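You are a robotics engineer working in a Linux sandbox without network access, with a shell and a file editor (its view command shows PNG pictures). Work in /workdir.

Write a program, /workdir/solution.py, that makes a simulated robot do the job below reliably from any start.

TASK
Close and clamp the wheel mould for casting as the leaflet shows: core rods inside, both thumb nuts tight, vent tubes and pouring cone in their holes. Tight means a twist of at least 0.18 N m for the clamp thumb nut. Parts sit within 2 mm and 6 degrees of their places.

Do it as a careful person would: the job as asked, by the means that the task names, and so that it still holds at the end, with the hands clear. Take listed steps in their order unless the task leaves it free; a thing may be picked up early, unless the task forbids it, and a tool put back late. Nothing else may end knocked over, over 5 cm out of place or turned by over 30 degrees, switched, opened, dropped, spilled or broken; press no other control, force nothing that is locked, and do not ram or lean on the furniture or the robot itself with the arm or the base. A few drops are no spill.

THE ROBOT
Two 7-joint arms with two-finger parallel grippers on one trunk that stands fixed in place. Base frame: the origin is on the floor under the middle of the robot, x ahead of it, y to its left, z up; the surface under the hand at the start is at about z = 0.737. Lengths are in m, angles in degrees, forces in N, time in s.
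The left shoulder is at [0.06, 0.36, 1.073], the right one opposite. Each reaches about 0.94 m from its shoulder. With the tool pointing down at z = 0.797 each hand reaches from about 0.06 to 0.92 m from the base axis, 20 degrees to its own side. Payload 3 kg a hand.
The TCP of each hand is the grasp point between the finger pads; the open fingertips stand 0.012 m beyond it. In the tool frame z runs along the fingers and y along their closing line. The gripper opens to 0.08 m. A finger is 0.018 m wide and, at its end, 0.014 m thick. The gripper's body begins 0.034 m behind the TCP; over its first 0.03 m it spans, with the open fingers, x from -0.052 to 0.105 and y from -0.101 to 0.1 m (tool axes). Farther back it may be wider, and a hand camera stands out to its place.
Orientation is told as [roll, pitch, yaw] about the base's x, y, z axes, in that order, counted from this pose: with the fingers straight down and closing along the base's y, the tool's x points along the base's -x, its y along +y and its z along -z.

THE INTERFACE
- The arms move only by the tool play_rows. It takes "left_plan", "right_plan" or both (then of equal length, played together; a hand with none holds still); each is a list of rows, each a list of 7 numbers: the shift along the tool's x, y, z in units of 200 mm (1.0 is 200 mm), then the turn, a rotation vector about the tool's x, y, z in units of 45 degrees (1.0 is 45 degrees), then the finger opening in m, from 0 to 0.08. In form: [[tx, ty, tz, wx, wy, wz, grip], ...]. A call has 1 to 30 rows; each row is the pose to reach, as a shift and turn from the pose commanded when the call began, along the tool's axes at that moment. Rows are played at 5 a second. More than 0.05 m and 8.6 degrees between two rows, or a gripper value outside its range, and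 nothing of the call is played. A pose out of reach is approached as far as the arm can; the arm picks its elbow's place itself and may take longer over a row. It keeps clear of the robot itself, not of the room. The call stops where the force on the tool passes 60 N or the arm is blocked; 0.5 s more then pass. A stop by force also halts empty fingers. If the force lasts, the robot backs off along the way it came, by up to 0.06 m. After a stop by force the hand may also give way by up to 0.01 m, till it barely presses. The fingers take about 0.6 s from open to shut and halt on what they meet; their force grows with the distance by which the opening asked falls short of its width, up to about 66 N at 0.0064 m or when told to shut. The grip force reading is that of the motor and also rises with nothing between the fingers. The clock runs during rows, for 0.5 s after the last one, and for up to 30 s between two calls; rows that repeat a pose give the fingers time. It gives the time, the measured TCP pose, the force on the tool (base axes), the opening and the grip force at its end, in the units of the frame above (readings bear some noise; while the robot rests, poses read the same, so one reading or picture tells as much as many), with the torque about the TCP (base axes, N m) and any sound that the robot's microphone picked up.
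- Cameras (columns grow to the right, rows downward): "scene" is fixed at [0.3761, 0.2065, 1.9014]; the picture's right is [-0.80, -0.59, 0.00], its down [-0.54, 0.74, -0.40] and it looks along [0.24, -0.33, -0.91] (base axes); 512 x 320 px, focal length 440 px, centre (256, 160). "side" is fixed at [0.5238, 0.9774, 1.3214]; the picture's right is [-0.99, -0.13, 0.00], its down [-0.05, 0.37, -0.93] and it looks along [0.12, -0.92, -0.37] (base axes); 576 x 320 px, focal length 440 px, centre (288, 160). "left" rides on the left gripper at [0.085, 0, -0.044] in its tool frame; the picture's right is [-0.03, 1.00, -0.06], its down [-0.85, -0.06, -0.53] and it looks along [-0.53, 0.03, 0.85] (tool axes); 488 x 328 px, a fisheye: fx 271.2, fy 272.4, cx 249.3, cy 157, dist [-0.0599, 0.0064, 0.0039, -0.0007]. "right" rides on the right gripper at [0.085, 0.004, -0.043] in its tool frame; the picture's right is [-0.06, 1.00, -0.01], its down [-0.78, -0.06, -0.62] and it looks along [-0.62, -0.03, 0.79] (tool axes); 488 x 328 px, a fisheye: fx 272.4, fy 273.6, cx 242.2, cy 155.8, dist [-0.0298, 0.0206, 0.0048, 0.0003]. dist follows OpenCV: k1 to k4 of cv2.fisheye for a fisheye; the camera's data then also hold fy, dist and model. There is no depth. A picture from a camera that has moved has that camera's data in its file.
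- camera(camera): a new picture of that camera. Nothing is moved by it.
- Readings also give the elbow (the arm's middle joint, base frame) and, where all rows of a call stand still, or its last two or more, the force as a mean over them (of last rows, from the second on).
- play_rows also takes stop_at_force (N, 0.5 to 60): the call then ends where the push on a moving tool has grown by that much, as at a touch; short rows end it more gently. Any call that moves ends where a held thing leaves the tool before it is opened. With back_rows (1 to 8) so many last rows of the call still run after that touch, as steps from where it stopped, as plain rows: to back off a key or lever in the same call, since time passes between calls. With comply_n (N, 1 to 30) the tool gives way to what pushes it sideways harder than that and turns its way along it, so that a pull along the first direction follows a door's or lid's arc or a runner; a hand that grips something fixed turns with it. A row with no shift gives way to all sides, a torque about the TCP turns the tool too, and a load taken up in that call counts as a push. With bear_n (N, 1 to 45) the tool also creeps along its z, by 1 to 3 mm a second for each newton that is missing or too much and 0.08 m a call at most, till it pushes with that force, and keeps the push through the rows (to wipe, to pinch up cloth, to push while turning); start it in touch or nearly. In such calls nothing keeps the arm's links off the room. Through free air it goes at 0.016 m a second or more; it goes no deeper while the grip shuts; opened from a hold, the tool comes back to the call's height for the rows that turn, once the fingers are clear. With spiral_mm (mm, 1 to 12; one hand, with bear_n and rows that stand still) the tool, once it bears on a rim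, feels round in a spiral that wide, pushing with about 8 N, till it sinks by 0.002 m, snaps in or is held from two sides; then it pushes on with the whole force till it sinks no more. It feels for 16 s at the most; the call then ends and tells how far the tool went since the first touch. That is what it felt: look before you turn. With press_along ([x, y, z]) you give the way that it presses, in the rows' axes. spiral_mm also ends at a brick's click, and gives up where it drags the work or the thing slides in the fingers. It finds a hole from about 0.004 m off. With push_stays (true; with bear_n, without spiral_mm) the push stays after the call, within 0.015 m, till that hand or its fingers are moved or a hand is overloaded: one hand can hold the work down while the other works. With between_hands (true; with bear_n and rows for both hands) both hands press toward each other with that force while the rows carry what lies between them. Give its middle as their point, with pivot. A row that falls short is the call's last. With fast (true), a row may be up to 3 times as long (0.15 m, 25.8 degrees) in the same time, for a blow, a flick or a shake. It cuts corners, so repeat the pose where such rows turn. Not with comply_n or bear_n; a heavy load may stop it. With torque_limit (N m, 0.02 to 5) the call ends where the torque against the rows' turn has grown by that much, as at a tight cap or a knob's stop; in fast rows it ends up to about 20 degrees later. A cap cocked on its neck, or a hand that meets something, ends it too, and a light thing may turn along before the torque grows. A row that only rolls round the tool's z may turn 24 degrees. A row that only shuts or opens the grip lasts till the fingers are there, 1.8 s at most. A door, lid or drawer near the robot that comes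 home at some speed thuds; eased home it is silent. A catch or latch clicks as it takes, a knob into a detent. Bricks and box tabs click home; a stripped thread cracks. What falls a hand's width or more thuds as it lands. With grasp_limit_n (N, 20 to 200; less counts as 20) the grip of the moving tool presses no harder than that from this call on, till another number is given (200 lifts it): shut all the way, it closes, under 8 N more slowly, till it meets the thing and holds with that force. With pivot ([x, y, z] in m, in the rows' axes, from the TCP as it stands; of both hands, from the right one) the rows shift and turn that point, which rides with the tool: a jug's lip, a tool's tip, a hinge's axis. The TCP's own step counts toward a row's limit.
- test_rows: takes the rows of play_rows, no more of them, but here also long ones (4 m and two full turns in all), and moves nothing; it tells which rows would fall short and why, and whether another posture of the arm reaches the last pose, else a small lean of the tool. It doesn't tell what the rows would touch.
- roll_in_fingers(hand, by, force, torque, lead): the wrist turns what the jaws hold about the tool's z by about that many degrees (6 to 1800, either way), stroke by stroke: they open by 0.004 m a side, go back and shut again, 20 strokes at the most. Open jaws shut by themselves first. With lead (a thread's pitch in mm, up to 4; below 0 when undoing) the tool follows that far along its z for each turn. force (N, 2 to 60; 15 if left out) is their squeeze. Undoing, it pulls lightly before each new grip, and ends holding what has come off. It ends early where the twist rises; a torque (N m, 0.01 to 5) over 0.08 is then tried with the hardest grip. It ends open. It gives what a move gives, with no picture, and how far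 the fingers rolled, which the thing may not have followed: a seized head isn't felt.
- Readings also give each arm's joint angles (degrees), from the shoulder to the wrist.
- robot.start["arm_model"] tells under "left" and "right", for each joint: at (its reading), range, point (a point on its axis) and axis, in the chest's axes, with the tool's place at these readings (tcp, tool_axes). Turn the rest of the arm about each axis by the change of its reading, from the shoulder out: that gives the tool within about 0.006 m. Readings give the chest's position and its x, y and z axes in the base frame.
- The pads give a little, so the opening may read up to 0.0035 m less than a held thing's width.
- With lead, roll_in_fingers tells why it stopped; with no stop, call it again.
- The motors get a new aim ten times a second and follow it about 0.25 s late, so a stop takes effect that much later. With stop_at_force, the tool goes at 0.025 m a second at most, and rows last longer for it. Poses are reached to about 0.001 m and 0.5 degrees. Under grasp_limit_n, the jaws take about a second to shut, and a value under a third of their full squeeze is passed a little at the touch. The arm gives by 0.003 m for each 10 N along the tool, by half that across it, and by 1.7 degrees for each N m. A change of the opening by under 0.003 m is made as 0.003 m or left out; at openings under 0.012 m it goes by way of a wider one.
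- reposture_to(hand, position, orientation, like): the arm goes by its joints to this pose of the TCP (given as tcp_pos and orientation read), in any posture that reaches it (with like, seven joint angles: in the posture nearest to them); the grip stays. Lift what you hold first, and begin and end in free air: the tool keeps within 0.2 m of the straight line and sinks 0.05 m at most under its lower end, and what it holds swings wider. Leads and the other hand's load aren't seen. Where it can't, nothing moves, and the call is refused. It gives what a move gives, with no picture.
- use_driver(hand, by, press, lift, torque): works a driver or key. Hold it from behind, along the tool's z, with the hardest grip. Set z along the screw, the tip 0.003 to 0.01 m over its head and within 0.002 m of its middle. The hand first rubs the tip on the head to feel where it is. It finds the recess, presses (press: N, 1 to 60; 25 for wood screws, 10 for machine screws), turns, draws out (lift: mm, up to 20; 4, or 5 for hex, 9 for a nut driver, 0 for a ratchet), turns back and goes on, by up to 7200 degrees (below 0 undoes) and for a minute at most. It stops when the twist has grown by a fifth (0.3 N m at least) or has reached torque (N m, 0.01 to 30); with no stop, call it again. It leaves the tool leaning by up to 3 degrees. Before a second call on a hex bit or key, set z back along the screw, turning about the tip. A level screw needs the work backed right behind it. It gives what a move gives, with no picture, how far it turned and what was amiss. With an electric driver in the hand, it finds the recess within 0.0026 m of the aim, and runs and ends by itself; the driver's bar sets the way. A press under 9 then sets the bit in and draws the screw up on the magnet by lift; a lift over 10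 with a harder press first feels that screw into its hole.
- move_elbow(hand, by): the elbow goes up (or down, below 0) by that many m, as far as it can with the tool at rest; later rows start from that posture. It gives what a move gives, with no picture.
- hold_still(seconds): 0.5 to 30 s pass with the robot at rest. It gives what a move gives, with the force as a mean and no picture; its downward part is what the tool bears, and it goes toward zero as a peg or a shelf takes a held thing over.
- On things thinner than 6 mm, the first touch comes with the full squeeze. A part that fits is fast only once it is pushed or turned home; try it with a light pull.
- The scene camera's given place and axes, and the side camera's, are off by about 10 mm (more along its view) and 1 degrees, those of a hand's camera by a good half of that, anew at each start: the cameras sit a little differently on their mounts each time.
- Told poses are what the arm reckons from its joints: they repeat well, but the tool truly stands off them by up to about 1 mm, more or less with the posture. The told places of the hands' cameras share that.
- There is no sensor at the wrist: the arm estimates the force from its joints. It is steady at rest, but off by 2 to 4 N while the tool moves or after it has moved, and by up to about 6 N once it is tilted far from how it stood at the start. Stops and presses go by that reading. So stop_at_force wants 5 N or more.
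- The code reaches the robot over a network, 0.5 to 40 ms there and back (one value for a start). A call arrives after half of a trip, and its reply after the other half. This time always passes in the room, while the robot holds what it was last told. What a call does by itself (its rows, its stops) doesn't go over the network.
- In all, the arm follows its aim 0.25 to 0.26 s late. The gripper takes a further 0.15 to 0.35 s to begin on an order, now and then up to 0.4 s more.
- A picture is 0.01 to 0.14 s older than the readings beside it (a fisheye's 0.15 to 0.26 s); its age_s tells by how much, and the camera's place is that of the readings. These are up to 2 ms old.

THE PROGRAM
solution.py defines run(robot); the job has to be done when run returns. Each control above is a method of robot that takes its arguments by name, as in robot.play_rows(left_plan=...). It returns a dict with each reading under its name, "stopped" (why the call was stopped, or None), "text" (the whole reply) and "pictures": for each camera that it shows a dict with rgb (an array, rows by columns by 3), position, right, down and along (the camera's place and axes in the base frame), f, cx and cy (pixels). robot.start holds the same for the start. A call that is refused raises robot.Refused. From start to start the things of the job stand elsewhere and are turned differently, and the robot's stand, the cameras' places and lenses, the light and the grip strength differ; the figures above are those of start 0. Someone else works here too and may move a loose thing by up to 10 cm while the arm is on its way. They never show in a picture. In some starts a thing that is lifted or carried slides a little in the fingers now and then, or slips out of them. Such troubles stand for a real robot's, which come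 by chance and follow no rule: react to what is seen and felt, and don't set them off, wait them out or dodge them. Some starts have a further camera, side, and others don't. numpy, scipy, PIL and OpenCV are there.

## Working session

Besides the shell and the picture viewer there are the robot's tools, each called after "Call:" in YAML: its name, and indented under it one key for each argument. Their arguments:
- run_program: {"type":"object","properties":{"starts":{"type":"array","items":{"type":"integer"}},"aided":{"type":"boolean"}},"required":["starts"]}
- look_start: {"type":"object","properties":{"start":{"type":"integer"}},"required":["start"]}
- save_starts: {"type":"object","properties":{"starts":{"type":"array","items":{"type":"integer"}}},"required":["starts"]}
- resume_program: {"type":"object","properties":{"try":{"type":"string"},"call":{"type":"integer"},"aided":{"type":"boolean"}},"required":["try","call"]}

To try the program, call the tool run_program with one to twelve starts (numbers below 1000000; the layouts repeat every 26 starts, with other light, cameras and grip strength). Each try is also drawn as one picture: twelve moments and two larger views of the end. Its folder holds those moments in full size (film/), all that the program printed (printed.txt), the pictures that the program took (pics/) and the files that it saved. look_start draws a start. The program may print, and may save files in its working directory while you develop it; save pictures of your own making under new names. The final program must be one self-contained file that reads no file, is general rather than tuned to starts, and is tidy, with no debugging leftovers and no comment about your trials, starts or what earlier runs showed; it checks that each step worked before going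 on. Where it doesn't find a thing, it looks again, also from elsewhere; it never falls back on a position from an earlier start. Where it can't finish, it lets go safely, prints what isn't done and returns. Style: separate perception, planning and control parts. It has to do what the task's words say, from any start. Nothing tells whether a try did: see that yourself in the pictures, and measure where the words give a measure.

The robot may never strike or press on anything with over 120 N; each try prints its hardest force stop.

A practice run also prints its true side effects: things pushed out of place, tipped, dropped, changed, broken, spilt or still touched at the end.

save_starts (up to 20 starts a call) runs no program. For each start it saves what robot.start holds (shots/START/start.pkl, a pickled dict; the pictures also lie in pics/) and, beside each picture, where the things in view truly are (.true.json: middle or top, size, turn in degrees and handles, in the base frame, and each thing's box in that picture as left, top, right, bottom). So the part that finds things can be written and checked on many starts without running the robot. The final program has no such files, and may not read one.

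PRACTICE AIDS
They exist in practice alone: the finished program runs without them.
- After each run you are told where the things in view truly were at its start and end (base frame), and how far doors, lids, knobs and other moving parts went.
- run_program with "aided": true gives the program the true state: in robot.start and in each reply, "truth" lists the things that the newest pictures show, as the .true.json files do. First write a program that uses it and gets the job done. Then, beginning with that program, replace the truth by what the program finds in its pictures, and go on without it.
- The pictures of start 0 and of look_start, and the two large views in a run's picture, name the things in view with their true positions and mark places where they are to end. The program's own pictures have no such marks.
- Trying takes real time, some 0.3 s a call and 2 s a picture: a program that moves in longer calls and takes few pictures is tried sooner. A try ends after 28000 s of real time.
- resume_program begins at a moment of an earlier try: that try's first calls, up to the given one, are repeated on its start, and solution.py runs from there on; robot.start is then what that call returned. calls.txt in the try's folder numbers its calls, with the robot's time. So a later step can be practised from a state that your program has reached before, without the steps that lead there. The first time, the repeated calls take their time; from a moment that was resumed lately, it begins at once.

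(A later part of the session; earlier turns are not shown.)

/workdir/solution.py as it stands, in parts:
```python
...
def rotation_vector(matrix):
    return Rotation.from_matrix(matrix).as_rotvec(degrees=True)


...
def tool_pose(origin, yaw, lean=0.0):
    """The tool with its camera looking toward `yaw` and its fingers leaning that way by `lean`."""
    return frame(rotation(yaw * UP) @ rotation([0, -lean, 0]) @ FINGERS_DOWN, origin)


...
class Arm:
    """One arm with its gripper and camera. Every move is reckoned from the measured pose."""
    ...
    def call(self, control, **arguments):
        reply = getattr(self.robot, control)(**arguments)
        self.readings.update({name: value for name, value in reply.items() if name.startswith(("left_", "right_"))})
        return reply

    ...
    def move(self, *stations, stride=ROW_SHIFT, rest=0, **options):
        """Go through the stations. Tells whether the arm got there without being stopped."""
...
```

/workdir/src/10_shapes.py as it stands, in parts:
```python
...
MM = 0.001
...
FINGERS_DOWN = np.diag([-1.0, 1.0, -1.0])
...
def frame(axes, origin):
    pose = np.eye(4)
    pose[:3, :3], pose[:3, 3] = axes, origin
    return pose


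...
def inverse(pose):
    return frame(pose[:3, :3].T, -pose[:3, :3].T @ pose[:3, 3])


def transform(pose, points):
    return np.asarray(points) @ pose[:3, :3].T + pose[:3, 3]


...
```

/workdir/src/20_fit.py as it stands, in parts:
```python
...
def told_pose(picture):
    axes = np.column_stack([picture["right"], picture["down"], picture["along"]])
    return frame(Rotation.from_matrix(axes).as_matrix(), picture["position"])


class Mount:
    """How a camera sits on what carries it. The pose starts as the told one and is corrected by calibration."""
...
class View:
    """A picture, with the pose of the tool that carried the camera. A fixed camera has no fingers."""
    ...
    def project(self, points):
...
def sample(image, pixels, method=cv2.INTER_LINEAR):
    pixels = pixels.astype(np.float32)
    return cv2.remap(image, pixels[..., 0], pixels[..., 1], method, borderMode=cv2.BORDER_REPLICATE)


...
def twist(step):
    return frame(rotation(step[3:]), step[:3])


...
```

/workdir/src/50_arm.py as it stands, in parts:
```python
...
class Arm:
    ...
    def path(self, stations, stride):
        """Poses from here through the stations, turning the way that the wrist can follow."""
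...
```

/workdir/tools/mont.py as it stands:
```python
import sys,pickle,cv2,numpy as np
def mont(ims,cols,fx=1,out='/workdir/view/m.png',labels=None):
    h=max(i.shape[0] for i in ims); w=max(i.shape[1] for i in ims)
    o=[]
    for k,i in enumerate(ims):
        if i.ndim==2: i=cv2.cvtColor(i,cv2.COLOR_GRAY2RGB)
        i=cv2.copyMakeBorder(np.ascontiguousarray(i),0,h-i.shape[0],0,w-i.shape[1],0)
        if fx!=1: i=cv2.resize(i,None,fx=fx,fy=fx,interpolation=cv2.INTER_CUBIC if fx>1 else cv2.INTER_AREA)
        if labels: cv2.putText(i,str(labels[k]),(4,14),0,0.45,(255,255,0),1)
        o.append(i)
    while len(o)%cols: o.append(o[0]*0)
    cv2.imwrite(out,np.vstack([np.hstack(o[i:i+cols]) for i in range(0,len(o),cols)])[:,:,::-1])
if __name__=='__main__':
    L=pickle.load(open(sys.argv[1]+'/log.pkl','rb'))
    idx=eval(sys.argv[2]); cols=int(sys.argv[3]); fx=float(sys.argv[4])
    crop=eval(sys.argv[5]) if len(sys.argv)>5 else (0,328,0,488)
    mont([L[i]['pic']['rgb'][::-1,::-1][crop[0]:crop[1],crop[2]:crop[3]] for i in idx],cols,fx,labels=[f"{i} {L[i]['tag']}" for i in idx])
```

Call:
run_program:
  starts: [24]
  aided: true

```text
start 24: the program ran to its end; ended at 82 s after 61 calls; force stops 0; side effects: none; picture: runs/008_start24/film.png
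truly, at the start (base frame, m): pink mould half middle [0.581, -0.182, 0.756], turned -61.0 degrees; blue mould half middle [0.547, 0.163, 0.754], turned 148.0 degrees; pressure plate middle [0.693, -0.03, 0.749], turned 78.0 degrees; brass core rod middle [0.68, 0.227, 0.76], turned 94.0 degrees; vent tube middle [0.685, 0.144, 0.773], turned 107.0 degrees; brass core rod middle [0.705, 0.191, 0.762], turned 153.0 degrees; vent tube middle [0.704, 0.101, 0.775], turned -67.0 degrees; pouring cone middle [0.731, -0.162, 0.768], turned -127.0 degrees; clamp thumb nut middle [0.751, 0.09, 0.752], turned 153.0 degrees; clamp thumb nut middle [0.737, -0.306, 0.752], turned 84.0 degrees; clamp bed middle [0.594, -0.013, 0.775], turned -90.0 degrees; teal project board middle [0.639, -0.013, 0.749], turned -90.0 degrees
truly, at the end (base frame, m): pink mould half middle [0.581, -0.182, 0.756], turned -61.0 degrees; blue mould half middle [0.547, 0.163, 0.754], turned 148.0 degrees; pressure plate middle [0.693, -0.03, 0.749], turned 78.0 degrees; brass core rod middle [0.68, 0.227, 0.76], turned 94.0 degrees; vent tube middle [0.685, 0.144, 0.773], turned 107.0 degrees; brass core rod middle [0.705, 0.191, 0.762], turned 153.0 degrees; vent tube middle [0.704, 0.101, 0.775], turned -67.0 degrees; pouring cone middle [0.731, -0.162, 0.768], turned -127.0 degrees; clamp thumb nut middle [0.751, 0.09, 0.752], turned 153.0 degrees; clamp thumb nut middle [0.737, -0.306, 0.752], turned 84.0 degrees; teal project board middle [0.639, -0.013, 0.749], turned -90.0 degrees; mould leaflet middle [0.907, -0.031, 0.869], turned -91.0 degrees; clamp bed middle [0.594, -0.013, 0.775], turned -90.0 degrees
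20 [0.  0.1 0.8] [-0.3 -0.4 -0. ] [1.2 0.  0.2]
20 [ 0.3  0.4 -0.3] [-0.3  0.4  0. ] [0.7 1.1 0.8]
20 [-0.4 -0.4 -0.1] [0.1 0.  0. ] [0.  1.2 1.1]
20 [0.2 0.7 0.9] [0.1 0.  0. ] [-0.3  1.1  0.3]
8 [-0.6 -0.9 -1. ] [ 0.1  0.1 -0.1] [-0.1  0.5 -0.9]
6 [ 0.   0.1 -0.1] [0.1 0.  0. ] [ 0.   0.  -1.5]
5 [ 0.  -0.1  0.4] [-0.2 -0.4 -0.1] [ 0.4  0.4 -0.8]
4 [0.3 0.1 0. ] [0.1 0.  0. ] [ 0.4  0.8 -0.2]
3 [0.1 0.3 0. ] [0.1 0.  0. ] [ 0.6  1.2 -0.1]
3 [0.1 0.2 0. ] [ 0.1 -0.  -0.1] [ 0.7  1.2 -0.1]
3 [ 0.   0.1 -0.1] [-0.3  0.4  0.5] [0.7 0.7 0.4]
0 [-0.1 -0.3  0.5] [ 0.1 -0.  -0.1] [ 0.7  0.  -0.3]
-10 [-0.2  0.4 -0.6] [-0.1 -0.2  0.1] [0.9 0.7 0.4]
20 [-0.3  0.1 -0.3] [-0.2 -0.1  0.2] [ 0.6  0.6 -0.7]
20 [-0.5  0.1 -0.3] [-0.2 -0.   0.1] [ 0.3  0.8 -0.4]
20 [ 0.3 -0.4 -0.5] [ 0.2  0.4 -0.4] [ 0.4  0.3 -0.9]
20 [0.7 0.3 0.6] [ 0.2 -0.3  0.2] [ 0.2  0.  -0.8]
8 [ 0.  -0.4  0.1] [-0.1 -0.   0.1] [0.  0.  0.4]
6 [ 0.  -0.3 -0.1] [-0.2 -0.   0.1] [-0.4 -0.2  0.8]
5 [-0.8  0.3 -0.2] [-0.2  0.  -0.4] [-0.8 -0.1  0.8]
4 [0.6 0.6 0. ] [0.5 0.1 0.2] [0.  0.1 1.5]
3 [-0.3 -0.3  0.1] [-0.2 -0.1  0.2] [ 1.7 -0.1  0.6]
3 [-0.3 -0.2  0.1] [-0.2  0.  -0.4] [1.9 0.1 0.3]
3 [0.6 0.5 0.4] [-0.2 -0.   0.2] [1.4 0.4 0.1]
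0 [-0.1  0.  -0.4] [0.5 0.1 0.2] [1.1 1.2 0.4]
-10 [ 0.  -0.3  0.5] [-0.2  0.  -0.4] [ 0.6  0.3 -0.4]
   [48] play_rows left hand out of reach, approached as far as the arm can: row 9 (row 9: the arm is stretched; short by 0.008 m and 3.0 degrees)
20 [0.  0.3 0.2] [-0.1  -0.17  0.1 ] [ 0.4  0.3 -0.9]
20 [-0.5 -0.2  0.4] [ 0.29  0.3  -0.  ] [-0.1  0.8 -0.2]
20 [-0.3 -0.1  0.1] [-0.05 -0.09  0.  ] [0.3 0.4 0.9]
20 [ 0.5 -0.9 -0.3] [-0.05 -0.09  0.  ] [0.7 0.9 0.6]
8 [-0.5  0.5  0.7] [-0.14 -0.04 -0.  ] [ 0.6  1.  -0.7]
6 [-0.1 -0.1 -0.9] [-0.05 -0.09  0.  ] [ 0.4  1.1 -0.2]
5 [0.2 0.2 0.2] [ 0.29  0.3  -0.  ] [ 0.4  0.9 -0.8]
4 [0.2 0.2 0.1] [-0.05 -0.09  0.  ] [ 0.7  1.1 -1. ]
3 [-0.5 -0.6  0.2] [-0.05 -0.09  0.  ] [ 0.8  1.  -1.2]
3 [0.3 0.5 0.3] [-0.05 -0.09  0.  ] [ 0.9  0.7 -1. ]
3 [ 0.1  0.5 -1.1] [-0.05 -0.09  0.  ] [ 0.6  0.6 -1. ]
0 [-0.1 -0.7  0.4] [ 0.29  0.3  -0.  ] [-0.3  0.3  0.2]
-10 [ 0.8 -0.   0. ] [-0.1  -0.17 -0.  ] [-0.3  0.2  0.8]
cpu 0
```

```bash
cd /workdir && cat > dev/t3.py <<'E'
import sys; sys.path.insert(0,'/workdir/tools')
from lib import *
log=pickle.load(open('/workdir/runs/008_start24/log.pkl','rb'))
M={'left':twist(np.r_[np.array([-1.49,5.02,-10.51])/1000,0.06,0.34,0.67]),'right':twist(np.r_[np.array([-0.27,-2.38,-4.67])/1000,0,0,0])}
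ims=[]
for n,kw,r in log:
    if n!='camera': last=r; continue
    s=kw['camera']; o='left' if s=='right' else 'right'; p=r['pictures'][s]; v=View(p,Mount(M[s]),told_pose(p))
    T=frame(Rotation.from_euler('xyz',last[o+'_orientation'],degrees=True).as_matrix()@FINGERS_DOWN,last[o+'_tcp_pos'])
    k=len(ims)%3
    if k==2: ims.append(cv2.resize(p['rgb'][::-1,::-1][20:260,60:420],(600,400))); continue
    U,Z=np.meshgrid(np.arange(-150,150,.5),np.arange(-170,30,.5))
    im=sample(v.image,v.project(transform(T,np.stack([U,0*U,Z] if k==0 else [0*U,U,Z],-1)*MM)),cv2.INTER_CUBIC).clip(0,255).astype('u1')
    for u in range(-140,150,20):
        for z in range(-160,30,20): cv2.circle(im,((u+150)*2,(z+170)*2),2 if u%100==0 and z%100==0 else 1,(255,255,0),-1)
    ims.append(im)
    if k==0: print(o,transform(inverse(frame(Rotation.from_euler('xyz',log[0][2][o+'_orientation'],degrees=True).as_matrix()@FINGERS_DOWN,log[0][2][o+'_tcp_pos'])),log[0][2]['pictures'][o]['position'])*1000)
mont(ims,3)
E
python3 dev/t3.py
```

```text
left [ 90.78  -2.8  -46.04]
right [ 84.29  -3.55 -45.5 ]
```

View /workdir/view/m.png

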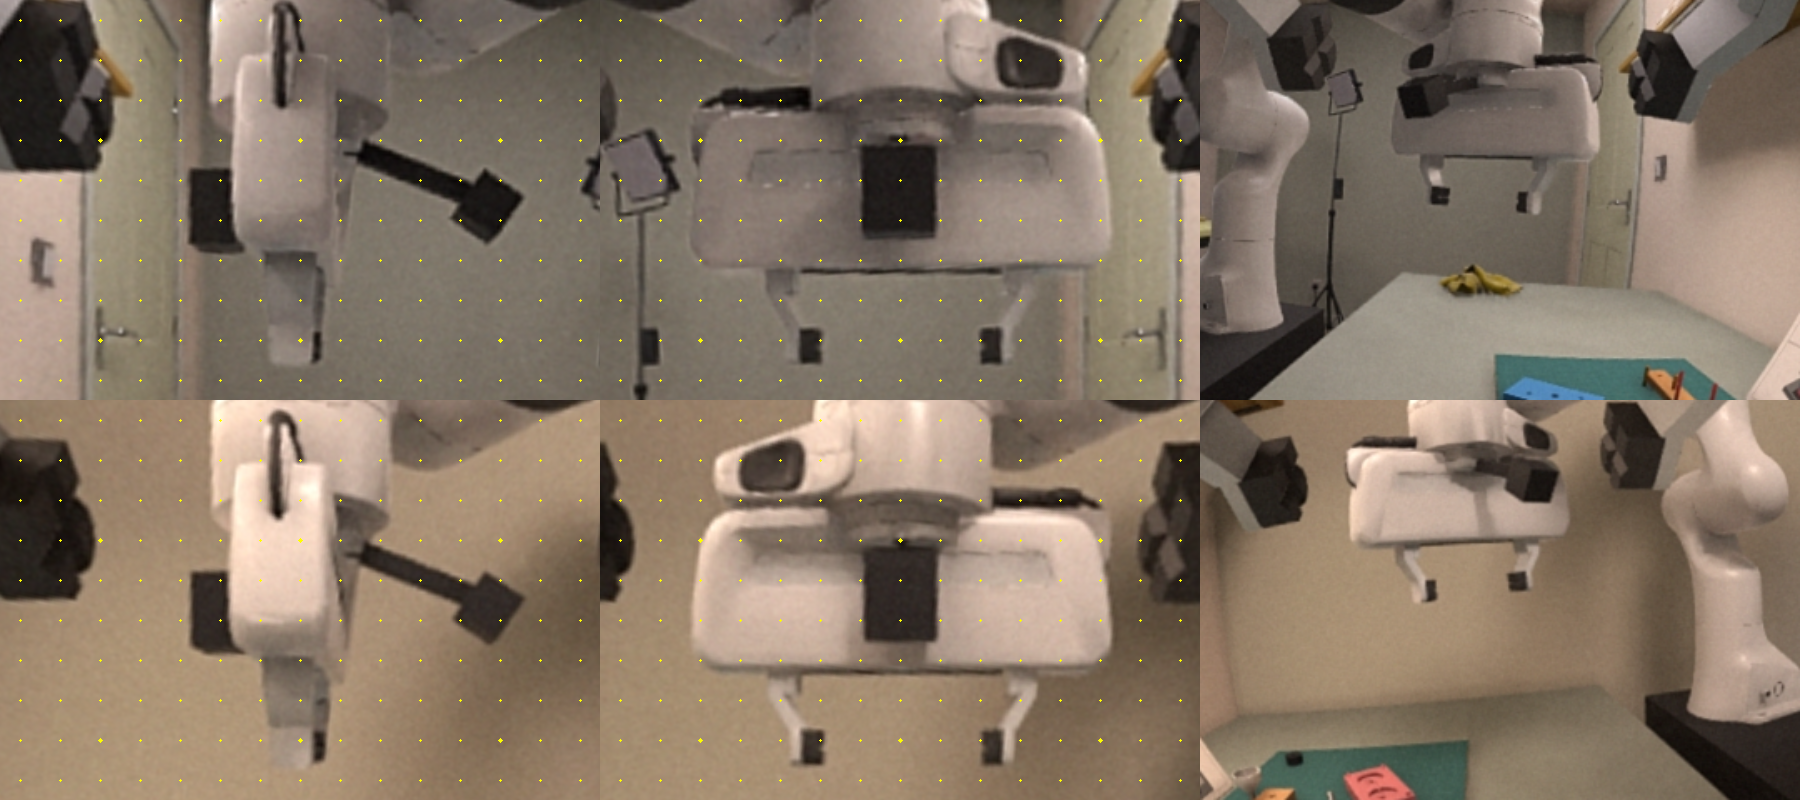

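```bash
cd /workdir && cat > dev/ex4.py <<'E'
def run(robot):
    rd = dict(robot.start); L, R = Arm(robot, 'left', rd), Arm(robot, 'right', rd)
    R.move(tool_pose([0.42, -0.32, 1.0], 0))
    L.move(tool_pose([0.62, 0.03, 0.88], 0), rest=3)
    P0 = L.pose
    def rows(*rs, **kw):
        L.call('play_rows', left_plan=[[r[0] / 200, r[1] / 200, r[2] / 200] + [a / 45 for a in (list(r[3:]) + [0, 0, 0])[:3]] + [0.08] for r in rs], **kw)
        d = inverse(P0) @ L.pose
        return np.r_[d[:3, 3] / MM, rotation_vector(d[:3, :3])]
    def show(t, o, k=slice(0, 3)):
        print(t); print(np.round(np.array(o).T[k], 1))
    show('still', [rows((0, 0, 0)) for i in range(6)])
    show('x +0.1 steps', [rows((0.1, 0, 0)) for i in range(16)])
    show('x -0.2 steps', [rows((-0.2, 0, 0)) for i in range(12)])
    show('y +0.2 steps', [rows((0, 0.2, 0)) for i in range(12)])
    show('y -0.2 steps', [rows((0, -0.2, 0)) for i in range(12)])
    show('up 5 and down', [rows((0, 0, -5), (0, 0, -5), (0, 0, -2.5), (0, 0, 0), (0, 0, 0)) for i in range(8)])
    show('up 5 and down, y+0.1', [rows((0, .1, -5), (0, .1, -5), (0, .1, -2.5), (0, .1, 0), (0, .1, 0)) for i in range(10)])
    show('up 5 and down, x-0.1', [rows((-.1, 0, -5), (-.1, 0, -5), (-.1, 0, -2.5), (-.1, 0, 0), (-.1, 0, 0)) for i in range(10)])
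    show('down 1.5 steps', [rows((0, 0, 1.5)) - [0, 0, 1.5 * (i + 1), 0, 0, 0] for i in range(12)])
    show('yaw 0.1 steps', [rows((0, 0, 0, 0, 0, 0.1)) for i in range(12)], slice(5, 6))
    show('yaw away and back +0.1', [rows((0, 0, 0, 0, 0, -1.5), (0, 0, 0, 0, 0, -1.5), (0, 0, 0, 0, 0, 0.1)) for i in range(10)], slice(0, 6))
E
cat src/*.py dev/ex4.py dev/wrap.py > solution.py
```

```text
(no output)
```

Call:
run_program:
  starts: [24]
  aided: true

```text
start 24: the program ran to its end; ended at 118 s after 122 calls; force stops 0; side effects: none; picture: runs/009_start24/film.png
truly, at the start (base frame, m): pink mould half middle [0.581, -0.182, 0.756], turned -61.0 degrees; blue mould half middle [0.547, 0.163, 0.754], turned 148.0 degrees; pressure plate middle [0.693, -0.03, 0.749], turned 78.0 degrees; brass core rod middle [0.68, 0.227, 0.76], turned 94.0 degrees; vent tube middle [0.685, 0.144, 0.773], turned 107.0 degrees; brass core rod middle [0.705, 0.191, 0.762], turned 153.0 degrees; vent tube middle [0.704, 0.101, 0.775], turned -67.0 degrees; pouring cone middle [0.731, -0.162, 0.768], turned -127.0 degrees; clamp thumb nut middle [0.751, 0.09, 0.752], turned 153.0 degrees; clamp thumb nut middle [0.737, -0.306, 0.752], turned 84.0 degrees; clamp bed middle [0.594, -0.013, 0.775], turned -90.0 degrees; teal project board middle [0.639, -0.013, 0.749], turned -90.0 degrees
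truly, at the end (base frame, m): pink mould half middle [0.581, -0.182, 0.756], turned -61.0 degrees; blue mould half middle [0.547, 0.163, 0.754], turned 148.0 degrees; pressure plate middle [0.693, -0.03, 0.749], turned 78.0 degrees; brass core rod middle [0.68, 0.227, 0.76], turned 94.0 degrees; vent tube middle [0.685, 0.144, 0.773], turned 107.0 degrees; brass core rod middle [0.705, 0.191, 0.762], turned 153.0 degrees; vent tube middle [0.704, 0.101, 0.775], turned -67.0 degrees; pouring cone middle [0.731, -0.162, 0.768], turned -127.0 degrees; clamp thumb nut middle [0.751, 0.09, 0.752], turned 153.0 degrees; clamp thumb nut middle [0.737, -0.306, 0.752], turned 84.0 degrees; clamp bed middle [0.594, -0.013, 0.775], turned -90.0 degrees; teal project board middle [0.639, -0.013, 0.749], turned -90.0 degrees; mould leaflet middle [0.907, -0.031, 0.869], turned -91.0 degrees
still
[[0.1 0.1 0.1 0.1 0.  0.1]
 [0.2 0.1 0.1 0.1 0.1 0.1]
 [0.1 0.  0.  0.  0.  0. ]]
x +0.1 steps
[[ 0.1  0.1  0.1  0.   0.7  0.7  0.7  0.7  0.7  0.7  1.3  1.3  1.3  1.3  1.3  1.3]
 [ 0.1  0.1  0.1  0.1 -0.5 -0.5 -0.4 -0.5 -0.5 -0.4  0.1  0.   0.   0.1  0.   0. ]
 [ 0.   0.   0.   0.   0.2  0.1  0.1  0.1  0.1  0.2  0.   0.   0.   0.   0.   0. ]]
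x -0.2 steps
[[ 1.3  1.3  1.3  1.3  0.8  0.8  0.8  0.2  0.2  0.2 -0.5 -0.5]
 [ 0.1  0.   0.   0.1 -0.3 -0.3 -0.3 -0.2 -0.6 -0.5  0.3  0.3]
 [ 0.   0.   0.   0.  -0.  -0.1 -0.1  0.1 -0.1 -0.1 -0.5 -0.4]]
y +0.2 steps
[[-0.5 -0.5 -0.5 -0.5 -0.5 -1.1 -1.  -1.  -0.4 -0.3 -0.3 -0.9]
 [ 0.3  0.3  0.3  0.3  0.3  1.1  1.1  1.1  1.7  1.8  1.8  2.5]
 [-0.5 -0.5 -0.5 -0.5 -0.5 -0.3 -0.2 -0.3 -0.3 -0.3 -0.3 -0.2]]
y -0.2 steps
[[-0.8 -0.9 -0.1 -0.1 -1.  -1.  -1.  -1.  -0.2 -0.3 -0.2 -0.2]
 [ 2.4  2.4  1.6  1.6  1.3  1.2  1.2  1.2  0.1  0.1  0.1  0.1]
 [-0.1 -0.2 -0.4 -0.4 -0.4 -0.2 -0.3 -0.3 -0.1 -0.2 -0.2 -0.2]]
up 5 and down
[[-1.  -0.8 -0.6 -0.5 -0.5 -0.6 -0.4 -0.6]
 [-0.5 -0.5 -0.6 -0.5 -0.5 -0.4 -0.3 -0.6]
 [-0.1  0.1 -0.5 -0.3  0.1 -0.1 -0.  -0.2]]
up 5 and down, y+0.1
[[-0.7 -0.7 -0.4 -0.3 -0.2 -0.5 -0.4 -0.3 -0.8 -1. ]
 [ 0.1  0.   0.   0.   0.1  0.5  0.5  0.6  0.1  0.7]
 [-0.6 -0.2  0.  -0.1 -0.1 -0.3 -0.1  0.  -0.1 -0.2]]
up 5 and down, x-0.1
[[-1.  -0.9 -0.7 -1.  -1.1 -1.1 -0.9 -1.4 -1.9 -1.8]
 [ 0.7  0.7  0.6  0.4  0.8  0.7  0.8  0.3  1.   1. ]
 [ 0.1  0.  -0.2  0.2  0.   0.   0.  -0.8 -0.3  0.1]]
down 1.5 steps
[[-2.1 -2.  -1.8 -1.8 -1.7 -1.7 -2.  -1.8 -1.8 -1.7 -1.8 -2.2]
 [ 1.1  1.1  1.   0.9  1.1  1.   1.1  1.2  1.3  1.   1.   1.2]
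 [-0.4 -0.7 -0.6  0.4  0.1 -0.4 -0.6  0.  -0.6  0.1 -0.5 -0.6]]
yaw 0.1 steps
[[0.  0.  0.  0.5 0.5 0.5 0.5 0.5 1.  1.  1.  1. ]]
yaw away and back +0.1
[[-1.  -1.3 -1.7 -1.1 -1.3 -2.  -2.  -2.2 -1.7 -1.8]
 [ 0.3  0.8  1.2  0.7  1.1  0.7  0.7  1.   0.5  0.8]
 [17.7 17.7 17.6 17.8 17.8 17.8 17.7 17.8 18.  18.1]
 [-0.  -0.  -0.  -0.  -0.  -0.  -0.  -0.  -0.  -0. ]
 [ 0.1  0.1  0.1  0.1  0.1  0.1  0.1  0.1  0.1  0.1]
 [ 1.3  1.2  1.3  1.6  1.5  1.7  1.7  1.8  1.9  2.2]]
cpu 0
```

```bash
cd /workdir && ls -la . src dev tools runs && cat src/10_shapes.py
```

```text
.:
total 72
drwxr-xr-x 10 agent agent  4096 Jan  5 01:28 .
drwxr-xr-x 22 root  root   4096 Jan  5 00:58 ..
drwxr-xr-x  2 agent agent  4096 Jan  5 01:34 dev
drwxr-xr-x  2 agent agent  4096 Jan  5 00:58 pics
drwxr-xr-x  9 agent agent  4096 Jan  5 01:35 runs
drwxr-xr-x 42 agent agent  4096 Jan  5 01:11 shots
-rw-r--r--  1 agent agent 32226 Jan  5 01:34 solution.py
drwxr-xr-x  2 agent agent  4096 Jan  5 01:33 src
drwxr-xr-x  3 agent agent  4096 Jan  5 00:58 start0
drwxr-xr-x  2 agent agent  4096 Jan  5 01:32 tools
drwxr-xr-x  2 agent agent  4096 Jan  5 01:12 view

dev:
total 76
drwxr-xr-x  2 agent agent  4096 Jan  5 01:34 .
drwxr-xr-x 10 agent agent  4096 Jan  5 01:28 ..
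-rw-r--r--  1 agent agent  3679 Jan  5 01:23 base.py
-rw-r--r--  1 agent agent  1595 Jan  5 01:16 ex1.py
-rw-r--r--  1 agent agent  2526 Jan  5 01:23 ex2.py
-rw-r--r--  1 agent agent  1034 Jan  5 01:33 ex3.py
-rw-r--r--  1 agent agent  1595 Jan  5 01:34 ex4.py
-rw-r--r--  1 agent agent 10295 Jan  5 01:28 geo.py
-rw-r--r--  1 agent agent   889 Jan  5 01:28 geo2.py
-rw-r--r--  1 agent agent  1033 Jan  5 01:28 geo3.py
-rw-r--r--  1 agent agent  2754 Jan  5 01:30 leaf.py
-rw-r--r--  1 agent agent  1396 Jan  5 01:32 t1.py
-rw-r--r--  1 agent agent   837 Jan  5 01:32 t2.py
-rw-r--r--  1 agent agent  1269 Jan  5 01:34 t3.py
-rw-r--r--  1 agent agent  1672 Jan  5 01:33 wrap.py
-rw-r--r--  1 agent agent  5651 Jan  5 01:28 x.pkl

runs:
total 36
drwxr-xr-x  9 agent agent 4096 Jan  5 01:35 .
drwxr-xr-x 10 agent agent 4096 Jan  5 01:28 ..
drwxr-xr-x  3 agent agent 4096 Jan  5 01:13 003_start4
drwxr-xr-x  4 agent agent 4096 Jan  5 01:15 004_start4
drwxr-xr-x  4 agent agent 4096 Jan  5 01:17 005_start24
drwxr-xr-x  4 agent agent 4096 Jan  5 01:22 006_start24
drwxr-xr-x  4 agent agent 4096 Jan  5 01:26 007_start24
drwxr-xr-x  4 agent agent 4096 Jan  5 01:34 008_start24
drwxr-xr-x  4 agent agent 4096 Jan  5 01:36 009_start24

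src:
total 40
drwxr-xr-x  2 agent agent  4096 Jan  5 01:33 .
drwxr-xr-x 10 agent agent  4096 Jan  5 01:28 ..
-rw-r--r--  1 agent agent 11310 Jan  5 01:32 10_shapes.py
-rw-r--r--  1 agent agent 11639 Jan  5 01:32 20_fit.py
-rw-r--r--  1 agent agent  2361 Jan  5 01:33 40_plan.py
-rw-r--r--  1 agent agent  3649 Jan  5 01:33 50_arm.py

tools:
total 24
drwxr-xr-x  2 agent agent 4096 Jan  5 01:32 .
drwxr-xr-x 10 agent agent 4096 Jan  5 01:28 ..
-rw-r--r--  1 agent agent 1055 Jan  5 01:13 lay.py
-rw-r--r--  1 agent agent 1404 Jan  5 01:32 lib.py
-rw-r--r--  1 agent agent 1046 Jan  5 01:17 mont.py
-rw-r--r--  1 agent agent  733 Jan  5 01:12 truth.py
"""Close and clamp the wheel mould as its leaflet shows.

The order is: pink half, core rods, blue half, pressure plate, thumb nuts, vent tubes, pouring cone.
The file has five parts: shapes, perception, planning, control and the job.
Lengths are in metres and angles in degrees, except in the parts' shapes, which are in millimetres.
"""
import itertools
from collections import namedtuple

import cv2
import numpy as np
from scipy.spatial.transform import Rotation

# ======================================================================================================
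# Shapes: frames, and what the parts look like
# ======================================================================================================

MM = 0.001
UP = np.array([0.0, 0.0, 1.0])
FINGERS_DOWN = np.diag([-1.0, 1.0, -1.0])


class Setback(Exception):
    """A step did not work out, but may be tried again."""


def unit(vector):
    return np.asarray(vector, float) / np.maximum(np.linalg.norm(vector, axis=-1, keepdims=True), 1e-12)


def rotation(vector):
    return Rotation.from_rotvec(vector, degrees=True).as_matrix()


def rotation_vector(matrix):
    return Rotation.from_matrix(matrix).as_rotvec(degrees=True)


def frame(axes, origin):
    pose = np.eye(4)
    pose[:3, :3], pose[:3, 3] = axes, origin
    return pose


def upright(origin, yaw=0.0):
    return frame(rotation(yaw * UP), origin)


def inverse(pose):
    return frame(pose[:3, :3].T, -pose[:3, :3].T @ pose[:3, 3])


def transform(pose, points):
    return np.asarray(points) @ pose[:3, :3].T + pose[:3, 3]


def shifted(pose, shift):
    return frame(pose[:3, :3], pose[:3, 3] + shift)


def at_height(pose, z):
    return shifted(pose, (z - pose[2, 3]) * UP)


def turned(pose, vector, pivot):
    turn = rotation(vector)
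    return frame(turn @ pose[:3, :3], pivot + turn @ (pose[:3, 3] - pivot))


def bearing(vector):
    return np.degrees(np.arctan2(vector[1], vector[0]))


def heading(yaw):
    return np.array([np.cos(np.radians(yaw)), np.sin(np.radians(yaw)), 0.0])


def wrapped(angle, period=360.0):
    return (angle + period / 2) % period - period / 2


def swing(start, end):
    """The smallest turn that takes one direction into another."""
    axis = np.cross(start, end)
    return unit(axis) * np.degrees(np.arctan2(np.linalg.norm(axis), np.dot(start, end)))


def tilt_of(pose):
    return np.linalg.norm(swing(UP, pose[:3, 2]))


# How the colour changes from outside an outline to inside it. A crease may go either way.
CREASE = np.zeros(3)
DARK, PALE, GREY = unit([-1, -1, -1]), unit([1, 0, 0]), unit([1, -0.4, -0.3])
PINK, BLUE, RED = unit([1, -1, 0]), unit([-0.3, -0.7, 1]), unit([0.5, -1, 0])
BLACK, BRASS, WOOD = unit([0, -1, -1]), unit([0.3, 0, -1]), unit([1, 0, -1])


def edge_table(point, tangent, inward, tint):
    """Edge samples, one a row: place, direction, way into the surface, colour change."""
    return np.hstack(np.broadcast_arrays(point, tangent, inward, tint))


def straight_edge(start, end, inward, tint, step):
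    count = max(2, int(np.linalg.norm(end - start) / step))
    share = np.linspace(0, 1, count + 2)[1:-1, None]
    return edge_table(start + share * (end - start), unit(end - start), inward, tint)


def spokes(radius, step):
    angle = np.linspace(0, 2 * np.pi, max(12, int(2 * np.pi * radius / step)), endpoint=False)
    return np.column_stack([np.cos(angle), np.sin(angle), np.zeros_like(angle)])


def slab_passage(start, run, low, high):
    """Where rays enter and leave the space between two planes."""
    run = np.where(np.abs(run) < 1e-9, 1e-9, run)
    first, second = (low - start) / run, (high - start) / run
    return np.minimum(first, second), np.maximum(first, second)


class Block:
    """A box. Of a shiny one only the top's outline counts, as its sides mirror the mat."""

    def __init__(self, low, high, tint=None, shiny=False):
        self.low, self.high = np.array(low, float), np.array(high, float)
        self.tint, self.shiny = tint, shiny

    def edges(self, eye, step):
        if self.tint is None:
            return
        middle, half = (self.low + self.high) / 2, (self.high - self.low) / 2
        normals = [sign * np.eye(3)[axis] for axis in (2, 1, 0) for sign in (1, -1)]
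        faces = [(normal, normal @ (eye - middle - normal * half) > 0) for normal in normals]
        for (first, first_seen), (second, second_seen) in itertools.combinations(faces, 2):
            if first @ second or not (first_seen or second_seen) or (self.shiny and first[2] < 1):
                continue
            centre, run = middle + (first + second) * half, (1 - np.abs(first + second)) * half
            tint = CREASE if first_seen and second_seen and not self.shiny else self.tint
            yield straight_edge(centre - run, centre + run, -second if first_seen else -first, tint, step)

    def blocks(self, eye, points, grow):
        enter, leave = slab_passage(eye, points - eye, self.low - grow, self.high + grow)
        return np.minimum(leave.min(1), 1) > np.maximum(enter.max(1), 0)

    def distance(self, points):
        beyond = np.maximum(self.low - points, points - self.high)
        return np.linalg.norm(np.maximum(beyond, 0), axis=1) + np.minimum(beyond.max(1), 0)

    def skin(self, step):
        ticks = [np.linspace(low, high, int((high - low) / step) + 2) for low, high in zip(self.low, self.high)]
        points = np.stack(np.meshgrid(*ticks), -1).reshape(-1, 3)
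        return points[self.distance(points) > -1e-6]


class Post:
    """A cylinder along z."""

    def __init__(self, x, y, bottom, top, radius, tint=None):
        self.foot, self.head = np.array([x, y, bottom], float), np.array([x, y, top], float)
        self.radius, self.tint = radius, tint

    def edges(self, eye, step):
        if self.tint is None:
            return
        away = (eye - self.foot)[:2]
        if np.linalg.norm(away) > self.radius:
            for sign in (1, -1):
                out = heading(bearing(away) + sign * np.degrees(np.arccos(self.radius / np.linalg.norm(away))))
                yield straight_edge(self.foot + self.radius * out, self.head + self.radius * out, -out,
                                    self.tint, step)
        out = spokes(self.radius, step)
        for centre, normal in ((self.head, UP), (self.foot, -UP)):
            rim = centre + self.radius * out
            wall_seen = ((eye - rim) * out).sum(1) > 0
            if normal @ (eye - centre) > 0:
                yield edge_table(rim, np.cross(UP, out), -out, np.where(wall_seen[:, None], CREASE, self.tint))
            else:
                yield edge_table(rim, np.cross(UP, out), -normal, self.tint)[wall_seen]

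    def blocks(self, eye, points, grow):
        run, away = points - eye, (eye - self.foot)[:2]
        enter, leave = slab_passage(eye[2], run[:, 2], self.foot[2] - grow, self.head[2] + grow)
        square, mixed = (run[:, :2] ** 2).sum(1) + 1e-9, run[:, :2] @ away
        root = np.sqrt(np.maximum(mixed ** 2 - square * (away @ away - (self.radius + grow) ** 2), 0))
        enter, leave = np.maximum(enter, (-mixed - root) / square), np.minimum(leave, (root - mixed) / square)
        return np.minimum(leave, 1) > np.maximum(enter, 0)

    def skin(self, step):
        levels = np.linspace(self.foot, self.head, int((self.head - self.foot)[2] / step) + 2)
        return np.vstack([(levels[:, None] + self.radius * spokes(self.radius, step)).reshape(-1, 3), self.head])


class Hole:
    """The rim of a round hole in a level face."""

    def __init__(self, x, y, z, radius):
        self.centre, self.radius = np.array([x, y, z], float), radius

    def edges(self, eye, step):
        if eye[2] > self.centre[2]:
            out = spokes(self.radius, 0.7 * step)
            yield edge_table(self.centre + self.radius * out, np.cross(UP, out), -out, DARK)


class Wall:
    """The outer (facing 1) or inner (facing -1) wall of the bed's dark fence."""

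    def __init__(self, half_length, half_width, bottom, top, facing):
        self.half, self.bottom, self.top, self.facing = np.array([half_length, half_width, 0]), bottom, top, facing

    def edges(self, eye, step):
        for side in map(heading, (0, 90, 180, 270)):
            centre, run, normal = side * self.half, np.cross(UP, side) * self.half, side * self.facing
            z, inward = (self.bottom, UP) if normal @ (eye - centre) > 0 else (self.top, -normal)
            yield straight_edge(centre - run + z * UP, centre + run + z * UP, inward, DARK, step)


def slab(half_length, half_width, height, tint, shiny=False):
    return Block((-half_length, -half_width, 0), (half_length, half_width, height), tint, shiny)


class Shape:
    """A kind of part at full size, with its origin in the middle of its foot and x along its length."""

    def __init__(self, name, solids, marks=()):
        self.name, self.solids, self.marks = name, list(solids), list(marks)
        self.round = isinstance(self.solids[0], Post)
        self.skin = np.vstack([solid.skin(4.0) for solid in self.solids])
        self.half_length, self.half_width, self.height = self.skin.max(0)
        self.slender = self.half_length < 5

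    def edges(self, eye, step):
        return np.vstack([table for item in self.solids + self.marks for table in item.edges(eye, step)])


BOTH = (1, -1)
BED_FLOOR, FENCE_TOP, STUD_TOP, HALF_HEIGHT, PLATE_HEIGHT, HUB_HEIGHT = 10.5, 15.3, 61.0, 18.0, 8.0, 12.4
STUD, CORE, VENT = np.array([66.0, 0, 0]), np.array([24.0, 0, 0]), np.array([27.0, 11.0, 0])

BED = Shape("clamp bed",
            [slab(84, 41.2, BED_FLOOR, PALE, shiny=True)]
            + [Block((x - 3.2, -34, 0), (x + 3.2, 34, FENCE_TOP)) for x in (53.7, -53.7)]
            + [Block((-57, y - 3.2, 0), (57, y + 3.2, FENCE_TOP)) for y in (30.7, -30.7)]
            + [Post(*(sign * STUD[:2]), BED_FLOOR, STUD_TOP, 2.95) for sign in BOTH],
            [Wall(56.95, 33.95, BED_FLOOR, FENCE_TOP, 1), Wall(50.5, 27.5, BED_FLOOR, FENCE_TOP, -1)])
PINK_HALF = Shape("pink mould half",
                  [slab(50, 27, HALF_HEIGHT, PINK)],
                  [Hole(*(sign * CORE[:2]), z, radius) for sign in BOTH
                   for z, radius in ((HALF_HEIGHT, 15.75), (HUB_HEIGHT, 3.25))])
BLUE_HALF = Shape("blue mould half",
                  [slab(50, 27, HALF_HEIGHT, BLUE)],
                  [Hole(0, 0, HALF_HEIGHT, 4.25)] + [Hole(*(sign * VENT[:2]), HALF_HEIGHT, 2.75) for sign in BOTH])
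PLATE = Shape("pressure plate",
              [slab(78, 24, PLATE_HEIGHT, PALE, shiny=True)],
              [Hole(0, 0, PLATE_HEIGHT, 5.25)]
              + [Hole(*(sign * place[:2]), PLATE_HEIGHT, radius) for sign in BOTH
                 for place, radius in ((VENT, 3.65), (STUD, 3.2))])
NUT = Shape("thumb nut", [Post(0, 0, 0, 14, 12.9, BLACK)], [Hole(0, 0, 14, 3.1)])
ROD = Shape("core rod", [Post(0, 0, 0, 30, 2.92, BRASS)])
TUBE = Shape("vent tube", [Post(0, 0, 0, 55, 2.42, RED)], [Hole(0, 0, 55, 1.5)])
CONE = Shape("pouring cone",
             [Post(0, 0, 36, 46, 17, PALE), Post(0, 0, 0, 20, 3.95, GREY)]
             + [Post(0, 0, z, 36, 4 + (z - 19) * 13 / 17) for z in (20, 23, 26, 29, 32, 34)],
             [Hole(0, 0, 46, 15.5)])
RACK = Shape("wooden rack", [slab(90, 15, 15, WOOD)])
STAND = Shape("wooden stand", [slab(20, 20, 16, WOOD)], [Hole(0, 0, 16, 4.6)])
```

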